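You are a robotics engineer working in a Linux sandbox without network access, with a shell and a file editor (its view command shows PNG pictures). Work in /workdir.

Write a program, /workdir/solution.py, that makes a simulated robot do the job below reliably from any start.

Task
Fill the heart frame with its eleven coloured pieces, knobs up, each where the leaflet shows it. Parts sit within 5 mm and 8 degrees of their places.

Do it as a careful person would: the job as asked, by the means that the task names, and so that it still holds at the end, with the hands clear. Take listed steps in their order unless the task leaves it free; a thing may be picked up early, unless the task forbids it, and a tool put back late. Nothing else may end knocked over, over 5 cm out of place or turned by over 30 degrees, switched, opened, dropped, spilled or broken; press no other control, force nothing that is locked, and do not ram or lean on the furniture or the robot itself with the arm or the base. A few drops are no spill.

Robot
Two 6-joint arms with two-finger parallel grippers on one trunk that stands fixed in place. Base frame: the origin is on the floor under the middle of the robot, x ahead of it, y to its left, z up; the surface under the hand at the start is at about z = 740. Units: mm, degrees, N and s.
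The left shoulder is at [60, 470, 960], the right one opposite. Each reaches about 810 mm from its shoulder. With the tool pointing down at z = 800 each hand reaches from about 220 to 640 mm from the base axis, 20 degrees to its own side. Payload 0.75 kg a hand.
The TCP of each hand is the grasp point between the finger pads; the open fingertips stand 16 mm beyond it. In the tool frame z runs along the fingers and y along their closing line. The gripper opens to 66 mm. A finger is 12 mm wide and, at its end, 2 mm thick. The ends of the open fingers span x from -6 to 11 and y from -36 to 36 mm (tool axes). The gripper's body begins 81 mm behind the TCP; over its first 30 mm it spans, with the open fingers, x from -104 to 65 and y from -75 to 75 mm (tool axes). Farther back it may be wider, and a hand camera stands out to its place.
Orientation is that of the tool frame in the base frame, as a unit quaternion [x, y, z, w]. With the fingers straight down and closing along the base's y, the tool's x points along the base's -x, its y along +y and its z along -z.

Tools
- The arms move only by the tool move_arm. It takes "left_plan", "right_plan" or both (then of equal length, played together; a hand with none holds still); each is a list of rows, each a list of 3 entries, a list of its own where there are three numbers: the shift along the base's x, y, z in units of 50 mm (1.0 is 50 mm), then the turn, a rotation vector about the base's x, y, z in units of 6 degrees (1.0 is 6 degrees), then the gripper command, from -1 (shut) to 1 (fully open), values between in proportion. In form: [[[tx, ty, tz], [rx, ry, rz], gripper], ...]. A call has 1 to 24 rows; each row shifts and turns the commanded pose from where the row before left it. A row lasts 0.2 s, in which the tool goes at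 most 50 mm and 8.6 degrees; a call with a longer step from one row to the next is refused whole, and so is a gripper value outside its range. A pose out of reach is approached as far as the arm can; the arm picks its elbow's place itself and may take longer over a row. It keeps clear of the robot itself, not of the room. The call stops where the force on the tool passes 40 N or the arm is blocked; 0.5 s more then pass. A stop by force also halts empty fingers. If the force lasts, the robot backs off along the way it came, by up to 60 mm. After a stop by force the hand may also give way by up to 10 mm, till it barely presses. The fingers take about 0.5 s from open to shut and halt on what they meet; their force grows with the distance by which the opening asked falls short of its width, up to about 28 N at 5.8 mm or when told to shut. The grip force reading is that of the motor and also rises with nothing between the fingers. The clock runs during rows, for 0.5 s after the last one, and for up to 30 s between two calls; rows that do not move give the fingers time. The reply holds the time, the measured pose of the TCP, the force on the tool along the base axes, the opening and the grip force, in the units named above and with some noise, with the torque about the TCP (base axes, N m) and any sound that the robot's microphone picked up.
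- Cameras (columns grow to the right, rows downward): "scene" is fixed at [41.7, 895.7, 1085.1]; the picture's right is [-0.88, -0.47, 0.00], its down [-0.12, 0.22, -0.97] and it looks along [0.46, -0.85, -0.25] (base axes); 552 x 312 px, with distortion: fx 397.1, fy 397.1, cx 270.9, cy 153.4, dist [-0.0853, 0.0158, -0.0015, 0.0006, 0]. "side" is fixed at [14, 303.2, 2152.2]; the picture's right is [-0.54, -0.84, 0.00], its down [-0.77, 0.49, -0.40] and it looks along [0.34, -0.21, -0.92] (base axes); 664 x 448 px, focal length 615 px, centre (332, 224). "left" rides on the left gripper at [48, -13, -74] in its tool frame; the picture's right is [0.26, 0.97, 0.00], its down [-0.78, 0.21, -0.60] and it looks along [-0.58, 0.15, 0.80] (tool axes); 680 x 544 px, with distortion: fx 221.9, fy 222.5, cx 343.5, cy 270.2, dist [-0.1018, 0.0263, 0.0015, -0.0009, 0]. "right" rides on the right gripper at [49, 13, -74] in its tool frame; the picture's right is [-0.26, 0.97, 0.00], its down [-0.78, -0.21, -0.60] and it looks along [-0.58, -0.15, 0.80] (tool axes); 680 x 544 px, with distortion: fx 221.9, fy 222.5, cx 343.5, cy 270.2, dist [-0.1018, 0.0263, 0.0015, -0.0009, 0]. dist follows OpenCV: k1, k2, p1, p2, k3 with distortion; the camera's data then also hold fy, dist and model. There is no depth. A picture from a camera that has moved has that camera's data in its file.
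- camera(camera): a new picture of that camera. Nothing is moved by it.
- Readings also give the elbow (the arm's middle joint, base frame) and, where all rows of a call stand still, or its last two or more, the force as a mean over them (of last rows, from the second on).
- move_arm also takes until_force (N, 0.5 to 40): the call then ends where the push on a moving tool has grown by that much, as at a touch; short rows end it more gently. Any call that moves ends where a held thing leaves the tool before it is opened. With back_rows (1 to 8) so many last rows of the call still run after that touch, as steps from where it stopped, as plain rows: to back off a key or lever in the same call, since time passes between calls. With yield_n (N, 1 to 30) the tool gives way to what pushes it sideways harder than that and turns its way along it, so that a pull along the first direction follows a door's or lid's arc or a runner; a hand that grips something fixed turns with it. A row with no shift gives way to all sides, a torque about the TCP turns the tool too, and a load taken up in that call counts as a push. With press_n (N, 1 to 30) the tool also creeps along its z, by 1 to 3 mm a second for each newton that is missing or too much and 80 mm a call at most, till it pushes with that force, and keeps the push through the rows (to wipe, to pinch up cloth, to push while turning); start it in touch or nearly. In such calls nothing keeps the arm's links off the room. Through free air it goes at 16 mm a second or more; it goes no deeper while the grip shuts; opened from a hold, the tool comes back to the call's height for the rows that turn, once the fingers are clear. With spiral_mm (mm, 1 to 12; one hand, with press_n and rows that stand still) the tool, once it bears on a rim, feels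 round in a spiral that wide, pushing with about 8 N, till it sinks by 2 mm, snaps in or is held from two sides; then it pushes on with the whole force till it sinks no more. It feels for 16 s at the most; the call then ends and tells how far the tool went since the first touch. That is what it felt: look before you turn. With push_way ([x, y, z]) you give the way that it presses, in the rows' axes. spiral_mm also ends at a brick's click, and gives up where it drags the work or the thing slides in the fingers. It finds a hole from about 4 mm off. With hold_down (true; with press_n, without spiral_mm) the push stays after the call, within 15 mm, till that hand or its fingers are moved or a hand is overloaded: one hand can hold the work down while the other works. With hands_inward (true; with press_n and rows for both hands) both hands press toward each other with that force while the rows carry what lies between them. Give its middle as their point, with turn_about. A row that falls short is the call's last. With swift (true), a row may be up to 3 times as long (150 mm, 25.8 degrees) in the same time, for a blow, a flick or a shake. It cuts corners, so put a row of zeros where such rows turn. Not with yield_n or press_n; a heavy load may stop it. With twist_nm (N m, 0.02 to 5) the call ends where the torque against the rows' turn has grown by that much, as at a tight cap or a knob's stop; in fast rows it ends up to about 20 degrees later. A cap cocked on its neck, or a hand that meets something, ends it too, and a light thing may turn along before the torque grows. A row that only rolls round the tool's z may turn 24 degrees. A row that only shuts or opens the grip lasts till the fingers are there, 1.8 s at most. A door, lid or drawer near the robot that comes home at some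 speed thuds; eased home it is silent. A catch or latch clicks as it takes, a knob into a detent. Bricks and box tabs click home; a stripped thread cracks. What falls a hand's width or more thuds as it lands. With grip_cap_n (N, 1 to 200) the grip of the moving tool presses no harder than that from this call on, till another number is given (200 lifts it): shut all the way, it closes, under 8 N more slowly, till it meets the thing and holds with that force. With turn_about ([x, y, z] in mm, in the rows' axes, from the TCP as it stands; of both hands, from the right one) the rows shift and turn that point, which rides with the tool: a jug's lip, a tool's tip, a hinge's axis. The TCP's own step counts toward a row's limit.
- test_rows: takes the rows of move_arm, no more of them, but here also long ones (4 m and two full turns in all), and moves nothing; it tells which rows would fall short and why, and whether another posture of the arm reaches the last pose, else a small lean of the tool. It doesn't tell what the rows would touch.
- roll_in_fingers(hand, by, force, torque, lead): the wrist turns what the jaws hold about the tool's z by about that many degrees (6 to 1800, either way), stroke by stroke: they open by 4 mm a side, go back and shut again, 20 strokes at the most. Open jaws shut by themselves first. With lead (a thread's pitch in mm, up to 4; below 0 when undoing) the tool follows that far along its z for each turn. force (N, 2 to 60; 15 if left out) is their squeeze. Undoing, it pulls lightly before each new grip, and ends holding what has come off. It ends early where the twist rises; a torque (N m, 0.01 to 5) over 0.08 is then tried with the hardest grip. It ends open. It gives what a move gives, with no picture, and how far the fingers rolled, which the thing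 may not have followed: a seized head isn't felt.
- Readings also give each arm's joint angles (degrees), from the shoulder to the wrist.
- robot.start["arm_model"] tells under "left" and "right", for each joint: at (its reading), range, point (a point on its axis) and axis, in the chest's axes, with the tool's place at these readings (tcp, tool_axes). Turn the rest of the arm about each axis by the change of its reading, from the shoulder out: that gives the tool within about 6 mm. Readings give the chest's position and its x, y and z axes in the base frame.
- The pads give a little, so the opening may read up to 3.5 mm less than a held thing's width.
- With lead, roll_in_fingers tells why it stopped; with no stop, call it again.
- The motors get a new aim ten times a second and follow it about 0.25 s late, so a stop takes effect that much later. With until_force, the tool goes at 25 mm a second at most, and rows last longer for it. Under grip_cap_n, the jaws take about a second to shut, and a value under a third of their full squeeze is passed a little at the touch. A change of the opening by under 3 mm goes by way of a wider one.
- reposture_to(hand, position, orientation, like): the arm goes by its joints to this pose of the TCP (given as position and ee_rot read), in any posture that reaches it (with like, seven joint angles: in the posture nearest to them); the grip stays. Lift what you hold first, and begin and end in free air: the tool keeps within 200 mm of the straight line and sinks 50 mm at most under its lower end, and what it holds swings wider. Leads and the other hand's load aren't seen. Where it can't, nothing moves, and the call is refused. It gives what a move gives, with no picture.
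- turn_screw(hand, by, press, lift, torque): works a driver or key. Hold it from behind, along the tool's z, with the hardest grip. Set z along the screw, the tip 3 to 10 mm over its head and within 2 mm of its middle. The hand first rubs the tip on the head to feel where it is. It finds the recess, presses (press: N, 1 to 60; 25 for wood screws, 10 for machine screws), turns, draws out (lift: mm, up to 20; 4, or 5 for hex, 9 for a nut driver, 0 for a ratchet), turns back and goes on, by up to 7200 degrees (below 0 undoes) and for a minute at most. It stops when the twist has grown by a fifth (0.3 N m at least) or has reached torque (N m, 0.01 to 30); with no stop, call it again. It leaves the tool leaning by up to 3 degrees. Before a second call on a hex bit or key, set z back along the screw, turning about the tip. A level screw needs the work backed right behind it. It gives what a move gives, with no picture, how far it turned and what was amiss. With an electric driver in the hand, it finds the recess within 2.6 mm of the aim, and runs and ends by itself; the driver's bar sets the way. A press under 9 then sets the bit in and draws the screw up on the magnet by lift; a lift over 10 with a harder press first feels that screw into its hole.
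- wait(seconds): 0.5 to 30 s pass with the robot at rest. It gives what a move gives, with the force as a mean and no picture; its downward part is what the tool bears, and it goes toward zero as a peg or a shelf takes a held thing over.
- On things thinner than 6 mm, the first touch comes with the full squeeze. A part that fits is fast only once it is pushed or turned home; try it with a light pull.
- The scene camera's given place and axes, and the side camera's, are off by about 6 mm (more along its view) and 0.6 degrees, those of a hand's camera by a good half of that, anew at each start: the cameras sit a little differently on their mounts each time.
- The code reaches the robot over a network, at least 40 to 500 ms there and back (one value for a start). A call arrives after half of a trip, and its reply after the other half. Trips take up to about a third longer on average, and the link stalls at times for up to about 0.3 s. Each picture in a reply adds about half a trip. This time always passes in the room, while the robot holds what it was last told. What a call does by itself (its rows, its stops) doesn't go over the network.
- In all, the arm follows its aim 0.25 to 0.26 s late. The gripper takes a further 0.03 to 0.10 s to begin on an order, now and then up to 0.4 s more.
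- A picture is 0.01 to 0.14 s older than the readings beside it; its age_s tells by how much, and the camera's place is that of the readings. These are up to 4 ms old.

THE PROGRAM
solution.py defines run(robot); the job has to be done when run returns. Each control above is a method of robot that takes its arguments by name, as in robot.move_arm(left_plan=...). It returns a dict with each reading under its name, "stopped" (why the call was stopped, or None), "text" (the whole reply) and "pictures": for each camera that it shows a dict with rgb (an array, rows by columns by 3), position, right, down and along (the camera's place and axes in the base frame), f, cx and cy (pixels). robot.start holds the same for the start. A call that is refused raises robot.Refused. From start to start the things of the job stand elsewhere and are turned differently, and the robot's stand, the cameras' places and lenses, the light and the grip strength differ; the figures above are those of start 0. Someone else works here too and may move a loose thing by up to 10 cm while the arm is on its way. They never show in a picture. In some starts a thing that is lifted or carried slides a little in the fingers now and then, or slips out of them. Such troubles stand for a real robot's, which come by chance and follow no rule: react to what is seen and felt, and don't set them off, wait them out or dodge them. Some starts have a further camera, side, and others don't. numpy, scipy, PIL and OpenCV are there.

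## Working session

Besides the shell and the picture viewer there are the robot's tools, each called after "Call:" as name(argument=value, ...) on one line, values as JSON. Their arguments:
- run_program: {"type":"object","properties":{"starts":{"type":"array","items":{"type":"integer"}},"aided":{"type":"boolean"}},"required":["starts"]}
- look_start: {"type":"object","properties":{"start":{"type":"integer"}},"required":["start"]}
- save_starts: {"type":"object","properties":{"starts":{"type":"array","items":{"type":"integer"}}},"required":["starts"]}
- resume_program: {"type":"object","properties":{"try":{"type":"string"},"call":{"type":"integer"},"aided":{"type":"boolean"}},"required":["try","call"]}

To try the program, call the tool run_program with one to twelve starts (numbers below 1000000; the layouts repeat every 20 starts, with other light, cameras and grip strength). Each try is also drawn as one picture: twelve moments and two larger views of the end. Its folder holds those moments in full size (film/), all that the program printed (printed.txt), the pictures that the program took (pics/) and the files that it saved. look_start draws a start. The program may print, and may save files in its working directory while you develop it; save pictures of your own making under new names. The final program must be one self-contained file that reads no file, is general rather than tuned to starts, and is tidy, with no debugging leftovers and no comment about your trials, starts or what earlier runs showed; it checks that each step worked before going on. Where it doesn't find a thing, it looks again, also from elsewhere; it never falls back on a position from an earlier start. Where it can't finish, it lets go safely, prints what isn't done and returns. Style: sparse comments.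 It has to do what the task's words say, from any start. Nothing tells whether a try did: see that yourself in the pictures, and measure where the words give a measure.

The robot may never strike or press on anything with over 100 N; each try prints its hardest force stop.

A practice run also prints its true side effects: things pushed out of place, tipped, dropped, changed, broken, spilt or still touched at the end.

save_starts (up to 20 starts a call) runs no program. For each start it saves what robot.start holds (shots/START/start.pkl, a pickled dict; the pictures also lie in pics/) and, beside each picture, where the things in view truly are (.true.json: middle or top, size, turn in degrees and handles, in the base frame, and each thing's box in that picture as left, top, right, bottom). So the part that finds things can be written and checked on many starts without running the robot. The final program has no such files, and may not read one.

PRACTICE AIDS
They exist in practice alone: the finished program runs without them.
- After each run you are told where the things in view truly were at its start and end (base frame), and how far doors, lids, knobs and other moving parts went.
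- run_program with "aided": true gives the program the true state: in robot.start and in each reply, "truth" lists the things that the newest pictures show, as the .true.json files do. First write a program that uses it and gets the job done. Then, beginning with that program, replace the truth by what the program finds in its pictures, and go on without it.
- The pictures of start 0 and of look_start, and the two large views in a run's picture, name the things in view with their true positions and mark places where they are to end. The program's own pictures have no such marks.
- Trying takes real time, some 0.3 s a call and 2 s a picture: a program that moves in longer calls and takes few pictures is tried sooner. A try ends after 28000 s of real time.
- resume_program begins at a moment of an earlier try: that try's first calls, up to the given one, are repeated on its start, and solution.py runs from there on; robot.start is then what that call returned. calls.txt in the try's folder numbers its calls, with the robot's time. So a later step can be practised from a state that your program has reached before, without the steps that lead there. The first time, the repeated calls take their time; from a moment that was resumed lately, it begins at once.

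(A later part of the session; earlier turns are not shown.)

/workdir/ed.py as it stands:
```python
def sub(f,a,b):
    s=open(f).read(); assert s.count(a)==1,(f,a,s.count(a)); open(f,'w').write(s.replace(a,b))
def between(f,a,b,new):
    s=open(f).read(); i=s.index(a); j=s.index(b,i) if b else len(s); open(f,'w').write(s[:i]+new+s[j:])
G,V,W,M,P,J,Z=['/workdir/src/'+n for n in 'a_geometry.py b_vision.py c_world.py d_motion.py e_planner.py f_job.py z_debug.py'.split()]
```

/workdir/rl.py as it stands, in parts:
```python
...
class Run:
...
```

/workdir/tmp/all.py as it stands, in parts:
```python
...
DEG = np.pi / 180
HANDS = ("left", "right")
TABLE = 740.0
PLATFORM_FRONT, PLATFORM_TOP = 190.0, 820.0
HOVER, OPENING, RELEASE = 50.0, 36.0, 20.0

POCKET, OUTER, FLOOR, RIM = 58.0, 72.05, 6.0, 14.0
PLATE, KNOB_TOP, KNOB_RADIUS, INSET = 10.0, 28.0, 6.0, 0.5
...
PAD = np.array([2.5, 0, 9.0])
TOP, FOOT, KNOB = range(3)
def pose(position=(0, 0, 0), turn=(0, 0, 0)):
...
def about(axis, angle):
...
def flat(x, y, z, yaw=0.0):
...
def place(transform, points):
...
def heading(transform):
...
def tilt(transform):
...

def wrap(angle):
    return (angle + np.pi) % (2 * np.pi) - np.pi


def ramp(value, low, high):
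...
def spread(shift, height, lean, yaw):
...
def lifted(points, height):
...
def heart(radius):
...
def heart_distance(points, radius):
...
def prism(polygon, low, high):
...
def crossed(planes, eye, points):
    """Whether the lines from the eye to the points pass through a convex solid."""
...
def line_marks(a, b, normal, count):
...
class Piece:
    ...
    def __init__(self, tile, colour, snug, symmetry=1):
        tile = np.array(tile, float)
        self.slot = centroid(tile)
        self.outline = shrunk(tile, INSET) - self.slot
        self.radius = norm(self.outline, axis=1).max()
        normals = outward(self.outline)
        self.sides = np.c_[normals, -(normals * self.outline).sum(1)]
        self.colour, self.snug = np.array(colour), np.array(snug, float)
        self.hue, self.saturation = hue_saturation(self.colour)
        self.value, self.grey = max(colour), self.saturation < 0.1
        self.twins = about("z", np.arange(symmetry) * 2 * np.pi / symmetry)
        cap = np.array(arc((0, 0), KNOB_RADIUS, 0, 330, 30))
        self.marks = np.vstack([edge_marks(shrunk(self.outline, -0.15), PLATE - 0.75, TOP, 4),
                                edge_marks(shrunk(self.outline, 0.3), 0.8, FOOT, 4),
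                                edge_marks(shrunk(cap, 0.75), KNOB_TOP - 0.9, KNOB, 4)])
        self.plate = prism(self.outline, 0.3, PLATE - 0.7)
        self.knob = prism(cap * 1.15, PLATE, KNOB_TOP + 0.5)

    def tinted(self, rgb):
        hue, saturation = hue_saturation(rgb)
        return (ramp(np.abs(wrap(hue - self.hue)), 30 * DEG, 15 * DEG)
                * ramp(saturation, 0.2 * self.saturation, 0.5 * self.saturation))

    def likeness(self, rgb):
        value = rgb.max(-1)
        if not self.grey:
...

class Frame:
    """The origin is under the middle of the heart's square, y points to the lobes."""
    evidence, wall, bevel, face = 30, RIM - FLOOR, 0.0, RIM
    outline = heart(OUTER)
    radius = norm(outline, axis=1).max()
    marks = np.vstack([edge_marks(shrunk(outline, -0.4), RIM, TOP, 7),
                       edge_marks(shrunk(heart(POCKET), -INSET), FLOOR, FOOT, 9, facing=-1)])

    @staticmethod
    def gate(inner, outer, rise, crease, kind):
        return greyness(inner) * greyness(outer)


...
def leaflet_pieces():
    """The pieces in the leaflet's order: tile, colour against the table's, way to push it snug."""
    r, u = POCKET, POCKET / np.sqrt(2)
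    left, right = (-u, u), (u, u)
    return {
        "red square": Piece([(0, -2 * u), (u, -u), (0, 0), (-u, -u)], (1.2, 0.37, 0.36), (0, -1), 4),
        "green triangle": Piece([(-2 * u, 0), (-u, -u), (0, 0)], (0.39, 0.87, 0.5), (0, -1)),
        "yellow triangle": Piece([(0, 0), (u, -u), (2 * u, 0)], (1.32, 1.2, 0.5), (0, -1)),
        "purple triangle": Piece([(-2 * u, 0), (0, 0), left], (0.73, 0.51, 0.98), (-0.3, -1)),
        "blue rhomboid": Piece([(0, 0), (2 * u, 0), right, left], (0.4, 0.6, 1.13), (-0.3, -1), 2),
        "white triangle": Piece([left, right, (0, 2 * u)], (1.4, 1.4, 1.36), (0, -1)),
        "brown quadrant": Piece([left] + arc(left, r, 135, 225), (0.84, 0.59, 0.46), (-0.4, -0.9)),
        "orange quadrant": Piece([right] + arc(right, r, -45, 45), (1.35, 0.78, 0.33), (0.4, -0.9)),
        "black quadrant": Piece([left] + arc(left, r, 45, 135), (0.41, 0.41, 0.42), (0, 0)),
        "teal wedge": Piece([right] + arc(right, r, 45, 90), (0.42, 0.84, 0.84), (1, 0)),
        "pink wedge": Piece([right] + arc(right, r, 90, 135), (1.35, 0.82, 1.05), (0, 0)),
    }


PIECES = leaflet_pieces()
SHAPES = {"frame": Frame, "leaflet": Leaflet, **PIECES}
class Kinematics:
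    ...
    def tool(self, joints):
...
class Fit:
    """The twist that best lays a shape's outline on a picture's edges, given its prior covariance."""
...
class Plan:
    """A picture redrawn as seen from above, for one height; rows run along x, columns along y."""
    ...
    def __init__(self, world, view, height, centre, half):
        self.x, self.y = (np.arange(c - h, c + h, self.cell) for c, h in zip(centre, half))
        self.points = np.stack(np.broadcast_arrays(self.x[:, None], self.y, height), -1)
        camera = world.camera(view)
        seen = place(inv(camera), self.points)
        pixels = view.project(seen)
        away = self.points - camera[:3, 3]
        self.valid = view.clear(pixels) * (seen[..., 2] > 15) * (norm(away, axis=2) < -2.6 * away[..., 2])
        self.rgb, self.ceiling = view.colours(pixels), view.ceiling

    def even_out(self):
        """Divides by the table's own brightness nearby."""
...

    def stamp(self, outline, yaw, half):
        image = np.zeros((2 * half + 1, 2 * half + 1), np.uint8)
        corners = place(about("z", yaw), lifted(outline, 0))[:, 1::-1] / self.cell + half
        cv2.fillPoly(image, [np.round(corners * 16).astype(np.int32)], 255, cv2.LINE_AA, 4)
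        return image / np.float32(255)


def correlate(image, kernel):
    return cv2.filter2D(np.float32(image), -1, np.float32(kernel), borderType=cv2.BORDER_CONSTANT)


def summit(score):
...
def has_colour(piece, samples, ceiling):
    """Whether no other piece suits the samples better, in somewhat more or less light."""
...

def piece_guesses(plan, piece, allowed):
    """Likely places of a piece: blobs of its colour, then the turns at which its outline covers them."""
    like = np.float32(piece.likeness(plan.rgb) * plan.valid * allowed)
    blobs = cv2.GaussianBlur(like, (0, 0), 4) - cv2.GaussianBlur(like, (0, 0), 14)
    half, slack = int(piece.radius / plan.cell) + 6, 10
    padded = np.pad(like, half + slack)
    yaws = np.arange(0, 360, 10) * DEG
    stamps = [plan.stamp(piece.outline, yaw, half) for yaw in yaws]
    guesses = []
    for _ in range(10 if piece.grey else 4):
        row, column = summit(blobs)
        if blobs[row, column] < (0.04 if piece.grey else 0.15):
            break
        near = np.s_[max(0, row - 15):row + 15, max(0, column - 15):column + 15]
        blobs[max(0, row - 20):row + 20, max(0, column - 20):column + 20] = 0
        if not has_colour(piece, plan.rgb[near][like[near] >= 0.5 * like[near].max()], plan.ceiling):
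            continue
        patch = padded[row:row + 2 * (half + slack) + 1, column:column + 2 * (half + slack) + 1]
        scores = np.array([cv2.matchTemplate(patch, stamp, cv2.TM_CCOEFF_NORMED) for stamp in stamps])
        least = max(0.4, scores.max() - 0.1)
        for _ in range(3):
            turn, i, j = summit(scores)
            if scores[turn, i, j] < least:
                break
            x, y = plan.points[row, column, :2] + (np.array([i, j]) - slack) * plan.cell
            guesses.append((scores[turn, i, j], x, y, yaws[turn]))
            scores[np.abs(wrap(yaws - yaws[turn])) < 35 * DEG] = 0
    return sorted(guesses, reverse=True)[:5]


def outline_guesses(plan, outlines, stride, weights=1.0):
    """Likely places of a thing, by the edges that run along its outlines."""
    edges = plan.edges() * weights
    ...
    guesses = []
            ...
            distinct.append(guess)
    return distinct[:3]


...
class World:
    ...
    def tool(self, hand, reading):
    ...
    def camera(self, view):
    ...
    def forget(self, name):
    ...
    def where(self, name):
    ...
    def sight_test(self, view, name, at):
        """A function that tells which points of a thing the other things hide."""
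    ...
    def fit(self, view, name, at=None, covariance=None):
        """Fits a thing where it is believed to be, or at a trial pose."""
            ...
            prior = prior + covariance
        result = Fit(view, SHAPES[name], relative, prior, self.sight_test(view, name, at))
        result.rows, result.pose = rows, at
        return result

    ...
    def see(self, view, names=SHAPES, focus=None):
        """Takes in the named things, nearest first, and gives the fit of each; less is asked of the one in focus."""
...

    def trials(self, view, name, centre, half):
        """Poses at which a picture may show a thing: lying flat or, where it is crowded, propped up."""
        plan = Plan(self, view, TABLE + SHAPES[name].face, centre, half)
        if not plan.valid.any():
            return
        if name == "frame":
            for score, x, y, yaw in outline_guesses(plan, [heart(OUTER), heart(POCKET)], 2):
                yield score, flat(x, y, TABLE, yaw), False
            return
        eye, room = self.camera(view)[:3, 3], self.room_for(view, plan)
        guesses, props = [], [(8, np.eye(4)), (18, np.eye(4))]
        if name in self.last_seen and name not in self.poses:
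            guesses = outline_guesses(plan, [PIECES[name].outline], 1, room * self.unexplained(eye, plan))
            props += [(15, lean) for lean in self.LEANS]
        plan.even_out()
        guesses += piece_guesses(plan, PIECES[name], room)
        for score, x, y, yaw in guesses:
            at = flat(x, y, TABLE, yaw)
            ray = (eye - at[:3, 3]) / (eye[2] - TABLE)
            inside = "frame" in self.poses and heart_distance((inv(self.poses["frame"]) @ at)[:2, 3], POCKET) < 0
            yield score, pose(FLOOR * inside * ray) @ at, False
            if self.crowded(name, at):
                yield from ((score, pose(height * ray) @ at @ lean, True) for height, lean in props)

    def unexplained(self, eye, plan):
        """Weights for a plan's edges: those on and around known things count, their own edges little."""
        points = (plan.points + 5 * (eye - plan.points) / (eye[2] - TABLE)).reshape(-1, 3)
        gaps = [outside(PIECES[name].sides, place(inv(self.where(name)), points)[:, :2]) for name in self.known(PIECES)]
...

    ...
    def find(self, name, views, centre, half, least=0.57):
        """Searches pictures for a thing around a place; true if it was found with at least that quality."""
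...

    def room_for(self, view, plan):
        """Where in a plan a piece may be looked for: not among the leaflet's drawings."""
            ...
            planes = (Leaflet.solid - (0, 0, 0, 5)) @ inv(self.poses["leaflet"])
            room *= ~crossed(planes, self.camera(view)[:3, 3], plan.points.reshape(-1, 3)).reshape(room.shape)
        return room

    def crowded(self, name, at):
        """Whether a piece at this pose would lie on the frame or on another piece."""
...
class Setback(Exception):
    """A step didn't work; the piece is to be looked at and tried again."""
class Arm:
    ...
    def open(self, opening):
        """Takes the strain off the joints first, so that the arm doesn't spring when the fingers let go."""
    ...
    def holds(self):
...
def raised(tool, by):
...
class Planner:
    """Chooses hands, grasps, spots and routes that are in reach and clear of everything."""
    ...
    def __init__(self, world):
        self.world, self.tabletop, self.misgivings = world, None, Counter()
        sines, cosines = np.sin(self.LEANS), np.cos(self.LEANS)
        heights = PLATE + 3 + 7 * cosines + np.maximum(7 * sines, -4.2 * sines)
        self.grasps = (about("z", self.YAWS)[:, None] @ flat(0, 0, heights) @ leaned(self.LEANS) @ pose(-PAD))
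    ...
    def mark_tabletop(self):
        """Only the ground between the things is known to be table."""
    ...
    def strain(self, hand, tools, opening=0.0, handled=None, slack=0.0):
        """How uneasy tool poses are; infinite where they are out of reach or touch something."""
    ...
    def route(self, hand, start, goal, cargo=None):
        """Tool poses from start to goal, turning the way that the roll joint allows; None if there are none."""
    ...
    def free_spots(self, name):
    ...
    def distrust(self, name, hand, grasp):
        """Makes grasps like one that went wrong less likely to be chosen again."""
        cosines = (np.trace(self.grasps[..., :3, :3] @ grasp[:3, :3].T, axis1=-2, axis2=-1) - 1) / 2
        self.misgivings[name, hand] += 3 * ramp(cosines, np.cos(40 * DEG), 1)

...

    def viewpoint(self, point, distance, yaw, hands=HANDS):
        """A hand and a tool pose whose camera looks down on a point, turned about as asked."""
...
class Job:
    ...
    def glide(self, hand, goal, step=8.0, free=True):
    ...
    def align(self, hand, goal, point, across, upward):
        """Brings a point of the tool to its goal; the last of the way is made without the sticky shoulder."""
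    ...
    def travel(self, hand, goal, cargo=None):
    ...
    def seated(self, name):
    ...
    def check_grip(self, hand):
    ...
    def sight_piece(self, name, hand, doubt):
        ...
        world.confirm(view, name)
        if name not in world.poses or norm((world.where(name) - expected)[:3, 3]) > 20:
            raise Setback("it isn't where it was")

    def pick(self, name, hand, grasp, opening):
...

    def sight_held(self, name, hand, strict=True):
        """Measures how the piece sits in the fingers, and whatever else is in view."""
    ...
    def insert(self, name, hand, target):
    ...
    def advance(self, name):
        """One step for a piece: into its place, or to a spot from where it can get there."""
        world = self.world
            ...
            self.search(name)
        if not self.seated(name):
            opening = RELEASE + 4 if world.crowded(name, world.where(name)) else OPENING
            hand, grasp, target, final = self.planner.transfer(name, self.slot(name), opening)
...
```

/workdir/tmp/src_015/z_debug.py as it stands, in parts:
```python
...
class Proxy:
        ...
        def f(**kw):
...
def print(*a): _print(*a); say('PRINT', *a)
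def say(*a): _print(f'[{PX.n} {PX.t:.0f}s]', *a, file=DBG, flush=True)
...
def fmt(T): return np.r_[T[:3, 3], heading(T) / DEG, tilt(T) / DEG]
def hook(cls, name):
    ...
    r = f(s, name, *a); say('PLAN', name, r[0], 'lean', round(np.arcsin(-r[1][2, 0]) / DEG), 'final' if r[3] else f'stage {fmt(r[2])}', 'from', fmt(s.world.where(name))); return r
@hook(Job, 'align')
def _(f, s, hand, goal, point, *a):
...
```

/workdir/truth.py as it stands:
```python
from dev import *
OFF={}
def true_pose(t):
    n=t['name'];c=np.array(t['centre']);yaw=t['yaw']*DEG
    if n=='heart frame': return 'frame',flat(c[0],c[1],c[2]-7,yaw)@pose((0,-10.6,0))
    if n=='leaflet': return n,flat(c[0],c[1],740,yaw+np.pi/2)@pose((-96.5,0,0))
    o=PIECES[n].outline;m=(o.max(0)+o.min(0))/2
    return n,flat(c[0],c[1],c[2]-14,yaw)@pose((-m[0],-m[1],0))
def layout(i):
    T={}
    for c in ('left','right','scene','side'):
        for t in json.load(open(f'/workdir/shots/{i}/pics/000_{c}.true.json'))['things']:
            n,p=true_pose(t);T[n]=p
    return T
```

View /workdir/tmp/a.png

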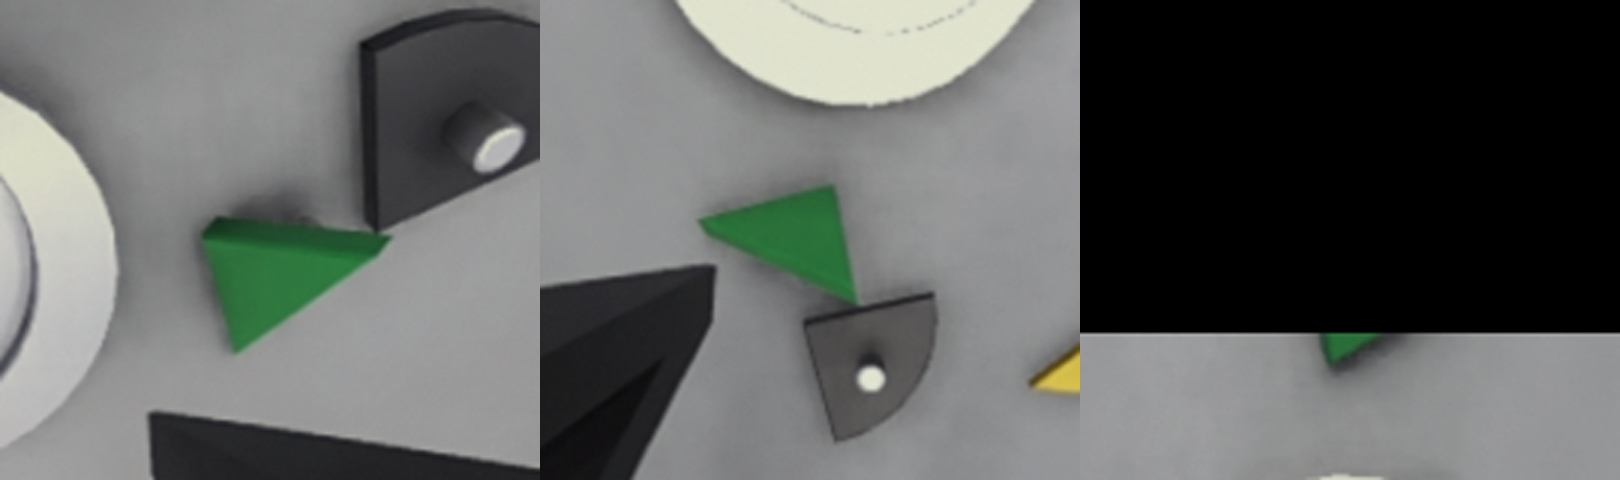

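```bash
cd /workdir && export OMP_NUM_THREADS=1 && python3 - <<'E'
from ed import *
sub(G,"HOVER, OPENING, RELEASE = 50.0, 36.0, 20.0\n","HOVER, OPENING, RELEASE = 50.0, 36.0, 20.0\nSTEEP = 54 * DEG\n")
sub(G,'''        self.knob = prism(cap * 1.15, PLATE, KNOB_TOP + 0.5)
''','''        self.knob = prism(cap * 1.15, PLATE, KNOB_TOP + 0.5)
        self.corners = np.vstack([lifted(self.outline, 0), lifted(self.outline, PLATE)])
        self.toppled = np.array([self.grounded(pose(turn=(-y * angle, x * angle, 0))) for x, y, c in self.sides
                                 for angle in (np.pi / 2, np.arctan2(KNOB_TOP - PLATE, KNOB_RADIUS + c))])

    def grounded(self, turn):
        """The pose with that turn whose lowest corner is at height zero."""
        return pose((0, 0, -place(turn, self.corners)[:, 2].min())) @ turn
''')
sub(G,'''class Frame:
''','''class Silhouette:
    """The outline of a toppled piece's plate, for an eye given in the piece's axes."""
    evidence, wall, bevel = 12, 0.0, 0.0

    def __init__(self, piece, eye):
        rays = (piece.corners - eye) @ np.linalg.svd(eye[None])[2].T
        ring = piece.corners[ConvexHull(rays[:, 1:] / rays[:, :1]).vertices]
        marks = []
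        for a, b in zip(ring, np.roll(ring, -1, 0)):
            normal = np.cross(a - eye, b - eye)
            normal *= np.sign(normal @ (a - ring.mean(0))) / norm(normal)
            marks.append(line_marks(a, b, normal, int(norm(b - a) / 4) + 1))
        self.marks, self.gate = np.vstack(marks), piece.gate


class Frame:
''')
between(V,'    def stamp(self','def correlate','''    def shadow(self, points, spot):
        """Where points given from a spot on the table appear in the plan."""
        eye = self.eye - (*spot, TABLE)
        return (eye + (points - eye) * (self.eye[2] - self.height) / (eye[2] - points[..., 2:]))[..., :2]

    def stamp(self, points, half):
        image = np.zeros((2 * half + 1, 2 * half + 1), np.uint8)
        corners = cv2.convexHull(np.round((points[:, ::-1] / self.cell + half) * 16).astype(np.int32))
        cv2.fillPoly(image, [corners], 255, cv2.LINE_AA, 4)
        return image / np.float32(255)


''')
sub(V,"        away = self.points - camera[:3, 3]\n","        self.eye, self.height = camera[:3, 3], height\n        away = self.points - self.eye\n")
between(V,'def piece_guesses','def outline_guesses','''def piece_guesses(plan, piece, allowed, toppled=False):
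    """Likely poses of a piece: blobs of its colour, then the turns at which its plate covers them."""
    like = np.float32(piece.likeness(plan.rgb) * plan.valid * allowed)
    blobs = cv2.GaussianBlur(like, (0, 0), 4) - cv2.GaussianBlur(like, (0, 0), 14)
    half, slack = int(piece.radius / plan.cell) + 6, 10
    padded = np.pad(like, half + slack)
    turns, plate = about("z", np.arange(0, 360, 10) * DEG), lifted(piece.outline, PLATE)
    if toppled:
        turns, plate = (turns[:, None] @ piece.toppled).reshape(-1, 4, 4), piece.corners
    points = place(turns, np.vstack([(0, 0, plate[:, 2].mean()), plate]))
    guesses = []
    for _ in range(10 if piece.grey else 4):
        row, column = summit(blobs)
        if blobs[row, column] < (0.04 if piece.grey else 0.15):
            break
        near = np.s_[max(0, row - 15):row + 15, max(0, column - 15):column + 15]
        blobs[max(0, row - 20):row + 20, max(0, column - 20):column + 20] = 0
        if not has_colour(piece, plan.rgb[near][like[near] >= 0.5 * like[near].max()], plan.ceiling):
            continue
        spot = plan.points[row, column, :2]
        patch = padded[row:row + 2 * (half + slack) + 1, column:column + 2 * (half + slack) + 1]
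        shadows = plan.shadow(points, spot)
        scores = np.array([cv2.matchTemplate(patch, plan.stamp(shadow[1:] - shadow[0], half), cv2.TM_CCOEFF_NORMED)
                           for shadow in shadows])
        least = max(0.4, scores.max() - 0.1)
        for _ in range(5 if toppled else 3):
            turn, i, j = summit(scores)
            if scores[turn, i, j] < least:
                break
            x, y = spot + (np.array([i, j]) - slack) * plan.cell - shadows[turn, 0]
            guesses.append((scores[turn, i, j], pose((x, y, TABLE)) @ turns[turn]))
            scores[cosine_between(turns, turns[turn]) > np.cos(35 * DEG)] = 0
    return sorted(guesses, key=lambda guess: -guess[0])[:5]


''')
sub(G,'''def wrap(angle):''','''def cosine_between(poses, other):
    return (np.trace(poses[..., :3, :3] @ other[:3, :3].T, axis1=-2, axis2=-1) - 1) / 2


def wrap(angle):''')
sub(P,'''        cosines = (np.trace(self.grasps[..., :3, :3] @ grasp[:3, :3].T, axis1=-2, axis2=-1) - 1) / 2
        self.misgivings[name, hand] += 3 * ramp(cosines, np.cos(40 * DEG), 1)''','''        self.misgivings[name, hand] += 3 * ramp(cosine_between(self.grasps, grasp), np.cos(40 * DEG), 1)''')
sub(V,'''    return distinct[:3]
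''','''    return [(score, flat(x, y, TABLE, yaw)) for score, x, y, yaw in distinct[:3]]
''')
between(W,'    def trials(self','    def unexplained','''    def trials(self, view, name, centre, half):
        """Poses at which a picture may show a thing: flat, propped up where it is crowded, toppled if it was lost."""
        plan = Plan(self, view, TABLE + SHAPES[name].face, centre, half)
        if not plan.valid.any():
            return
        if name == "frame":
            yield from ((score, at, False) for score, at in outline_guesses(plan, [heart(OUTER), heart(POCKET)], 2))
            return
        piece, room, lost = PIECES[name], self.room_for(plan), name in self.last_seen and name not in self.poses
        props = [(8, np.eye(4)), (18, np.eye(4))] + [(15, lean) for lean in self.LEANS if lost]
        guesses = outline_guesses(plan, [piece.outline], 1, room * self.unexplained(plan)) if lost else []
        plan.even_out()
        guesses += piece_guesses(plan, piece, room) + (piece_guesses(plan, piece, room, True) if lost else [])
        for score, at in guesses:
            ray, toppled = (plan.eye - at[:3, 3]) / (plan.eye[2] - TABLE), tilt(at) > STEEP
            inside = "frame" in self.poses and heart_distance((inv(self.poses["frame"]) @ at)[:2, 3], POCKET) < 0
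            yield score, pose(FLOOR * inside * ray) @ at, toppled
            if self.crowded(name, at):
                for height, lean in props[:2] if toppled else props:
                    yield score, pose(height * ray) @ at @ lean, True

''')
sub(W,"    def unexplained(self, eye, plan):","    def unexplained(self, plan):")
sub(W,"5 * (eye - plan.points) / (eye[2] - TABLE))","5 * (plan.eye - plan.points) / (plan.eye[2] - TABLE))")
sub(W,"    def room_for(self, view, plan):","    def room_for(self, plan):")
sub(W,"crossed(planes, self.camera(view)[:3, 3], plan.points","crossed(planes, plan.eye, plan.points")
sub(W,"        result = Fit(view, SHAPES[name], relative, prior, self.sight_test(view, name, at))\n","        shape = Silhouette(PIECES[name], inv(relative)[:3, 3]) if name in PIECES and tilt(at) > STEEP else SHAPES[name]\n        result = Fit(view, shape, relative, prior, self.sight_test(view, name, at))\n")
sub(P,'''    def viewpoint(self''','''    def righting(self, name):
        """For a toppled piece: a hand, a grasp across its plate, and the tool pose to let it sink knob up from."""
        piece, at = PIECES[name], self.world.where(name)
        rim = piece.marks[(piece.marks[:, 9] == TOP) & (norm(piece.marks[:, :2], axis=1) > 17), :2]
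        pads = lifted(rim * np.maximum(0.62, 15 / norm(rim, axis=1))[:, None], PLATE / 2)
        uphill = about("z", np.arctan2(at[2, 1], at[2, 0]))
        origin = pose(pads[place(at, pads)[:, 2].argmax()]) @ uphill
        laid = piece.grounded(about("y", -STEEP) @ inv(uphill))
        spots = self.free_spots(name)
        spots = spots[np.argsort(norm(spots - at[:3, 3], axis=1))[:25]]
        targets = (pose(spots)[:, None] @ about("z", self.YAWS) @ laid).reshape(-1, 4, 4)
        slants, options = np.array([0, -10, 10, -20, 20]) * DEG, []
        for hand, side, lean in product(HANDS, (-90, 90), range(-30, 31, 15)) if len(spots) else ():
            grasps = (origin @ about("y", slants - np.pi / 2) @ about("z", side * DEG) @ about("y", lean * DEG)
                      @ pose(-PAD))
            taking = self.strain(hand, at @ grasps, OPENING, name) + np.square(slants / DEG / 10) + (lean / 20) ** 2
            grasp, releases = grasps[taking.argmin()], targets @ grasps[0]
            leaving = (self.strain(hand, releases, OPENING, name) + norm((targets - at)[:, :2, 3], axis=1) / 60
                       + np.abs(wrap(heading(releases) - heading(at @ grasp))))
            variety = self.random.uniform(0, 1.5)
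            options.append((taking.min() + leaving.min() + variety, hand, grasp, releases[leaving.argmin()]))
        for cost, hand, grasp, release in sorted(options, key=lambda option: option[0]):
            if np.isfinite(cost) and self.route(hand, raised(at @ grasp, HOVER), raised(release, HOVER),
                                                name) is not None:
                return hand, grasp, release
        raise Setback("it has toppled and can't be taken")

    def viewpoint(self''')
sub(P,"        self.world, self.tabletop, self.misgivings = world, None, Counter()\n","        self.world, self.tabletop, self.misgivings = world, None, Counter()\n        self.random = np.random.default_rng(0)\n")
sub(J,'''        if name not in world.poses or norm((world.where(name) - expected)[:3, 3]) > 20:
            raise Setback("it isn't where it was")
''','''        if (name not in world.poses or norm((world.where(name) - expected)[:3, 3]) > 20
                or cosine_between(world.where(name), expected) < np.cos(25 * DEG)):
            raise Setback("it isn't where it was")
''')
sub(J,'''    def sight_held(self''','''    def turn_up(self, name):
        """Takes a toppled piece by its plate and lays it down so that it sinks flat, knob up."""
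        world = self.world
        hand, grasp, release = self.planner.righting(name)
        arm, back = self.arms[hand], pose((0, 0, -28))
        arm.grip = 1
        self.travel(hand, raised(world.where(name) @ grasp @ back, 30))
        self.sight_piece(name, hand, spread(1.5, 1.5, 2, 2))
        arm.grip = 30 / 33 - 1
        self.glide(hand, world.where(name) @ grasp @ back)
        self.sight_piece(name, hand, spread(0.7, 0.7, 1, 1))
        self.align(hand, world.where(name) @ grasp @ back, PAD, 2, 3)
        self.glide(hand, world.where(name) @ grasp)
        self.align(hand, world.where(name) @ grasp, PAD, 1.5, 2)
        arm.open(0)
        world.forget(name)
        if not arm.holds():
            raise Setback("the fingers missed the plate")
        self.glide(hand, raised(self.tool(hand), HOVER))
        self.travel(hand, raised(release, HOVER), name)
        self.check_grip(hand)
        self.glide(hand, raised(release, 8))
        self.glide(hand, release, 4, free=False)
        world.last_seen[name] = release @ inv(grasp)
        arm.open(OPENING)
        self.glide(hand, release @ back, 4)

    def sight_held(self''')
sub(J,'''        if not self.seated(name):
            opening''','''        if tilt(world.where(name)) > STEEP:
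            self.turn_up(name)
            return
        if not self.seated(name):
            opening''')
sub(J,'"""One step for a piece: into its place, or to a spot from where it can get there."""','"""One step for a piece: back on its face, to a spot from where it can reach its place, or into that place."""')
sub(Z,"@hook(Job, 'align')","""@hook(Planner, 'righting')
def _(f, s, name):
    r = f(s, name); at = s.world.where(name); say('RIGHTING', name, r[0], 'from', fmt(at), 'tool', fmt(at @ r[1]), 'to', fmt(r[2])); return r
@hook(Job, 'align')""")
E
cat > tmp/lost6.py <<'E'
import sys;sys.path.insert(0,'/workdir')
from rl import *
R=Run('015.113');name='green triangle';ims=[]
W0,_=R.at(20);P0=Planner(W0);P0.mark_tabletop()
for n in [n for n in R.sees if n>60][:12]:
    W,v=R.at(n)
    if name in W.poses or W.holder: continue
    W.see(v);W.last_seen[name]=pose((440,-10,800));t=time.time();ok=W.find(name,[v],np.array([440,-10]),(240,240))
    print(n,ok,round(time.time()-t,1),end=' ')
    if ok:
        at=W.poses[name];f=W.fit(v,name);print(place(at,np.array([(0,6.8,14)])).round(1),'tilt',round(tilt(at)/DEG),'normal',at[:3,2],'q',round(f.quality,2),'low',place(at,PIECES[name].corners)[:,2].min().round(1),end=' ')
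        P=Planner(W);P.tabletop=P0.tabletop
        try: h,g,r=P.righting(name);print(h,(at@g)[:3,2:].T.round(2),r[:3,2:].T.round(2).tolist()[1],end='')
        except Setback as e: print(e,end='')
    print()
E
python3 tmp/lost6.py
```

```text
66 True 2.2 [[491.3 104.6 751.8]] tilt 126 normal [-0.24  0.78 -0.58] q 0.85 low 734.7 left [[  0.13  -0.41  -0.9 ]
 [477.77 107.1  778.99]] [534.18, 124.31, 783.35]
69 True 2.1 [[488.7 103.3 752.5]] tilt 124 normal [-0.25  0.79 -0.56] q 0.86 low 735.0 left [[  0.12  -0.39  -0.91]
 [475.35 104.96 779.75]] [534.14, 124.45, 783.1]
72 False 1.8 
110 True 2.2 [[491.8  92.2 766.2]] tilt 108 normal [ 0.95  0.02 -0.3 ] q 0.81 low 739.1 left [[ -0.12  -0.26  -0.96]
 [488.4   72.81 789.26]] [541.18, 56.99, 783.9]
113 True 2.0 [[489.1 102.8 752.5]] tilt 124 normal [-0.24  0.79 -0.56] q 0.86 low 735.1 left [[  0.12  -0.4   -0.91]
 [475.6  104.78 779.64]] [534.1, 124.59, 783.03]
116 True 2.1 [[491.6 103.3 748.7]] tilt 125 normal [-0.24  0.78 -0.58] q 0.81 low 731.6 left [[  0.13  -0.41  -0.9 ]
 [477.91 105.6  775.7 ]] [534.09, 124.65, 783.05]
154 True 2.8 [[490.4 103.8 751.9]] tilt 126 normal [-0.25  0.77 -0.59] q 0.85 low 734.8 left [[  0.14  -0.42  -0.9 ]
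 [476.73 106.37 779.04]] [534.18, 124.29, 783.38]
157 True 4.7 [[489.  103.8 753.6]] tilt 125 normal [-0.26  0.77 -0.58] q 0.83 low 736.4 left [[  0.14  -0.41  -0.9 ]
 [475.47 105.98 780.78]] [422.93, 209.3, 783.35]
159 False 1.6 
197 True 3.0 [[487.6 100.2 757.1]] tilt 127 normal [-0.24  0.76 -0.61] q 0.86 low 740.6 left [[  0.14  -0.44  -0.89]
 [473.72 103.51 784.03]] [534.15, 124.39, 783.21]
200 True 1.8 [[488.5 102.9 752.5]] tilt 124 normal [-0.24  0.8  -0.55] q 0.86 low 734.9 left [[  0.12  -0.38  -0.92]
 [475.05 104.44 779.7 ]] [534.09, 124.62, 783.04]
203 True 1.5 [[494.6  69.6 757.9]] tilt 123 normal [ 0.15 -0.82 -0.55] q 0.74 low 738.8 right [[  0.16   0.57  -0.81]
 [480.04  60.57 783.7 ]] [338.41, -186.3, 783.74]
```

```bash
cd /workdir && ls && wc -l src/*.py && cat build.sh && awk 'length>120 {print FILENAME": "FNR}' src/[a-y]_*.py
```

```text
an1.py
an2.py
ba.py
build.sh
cam.py
col.py
dev.py
dg.sh
ed.py
ev.py
fing.py
fing2.py
fv.py
geo1.py
kin.py
leaf.py
mo.py
mo2.py
mo3.py
mo4.py
mot.py
pics
q1.py
q2.py
q3.py
raw.py
rl.py
runs
shots
solution.py
src
start0
t1.py
t10.py
t11.py
t12.py
t2.py
t3.py
t4.py
t5.py
t6.py
t7.py
t8.py
t9.py
tl.py
tmp
truth.py
  367 src/a_geometry.py
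  295 src/b_vision.py
  317 src/c_world.py
  123 src/d_motion.py
  214 src/e_planner.py
  429 src/f_job.py
   84 src/z_debug.py
 1829 total
#!/bin/bash
cd /workdir
if [ "$1" = final ]; then cat src/[a-y]_*.py > solution.py; else cat src/[a-z]_*.py > solution.py; fi
python3 -c "import ast;ast.parse(open('solution.py').read())"
```

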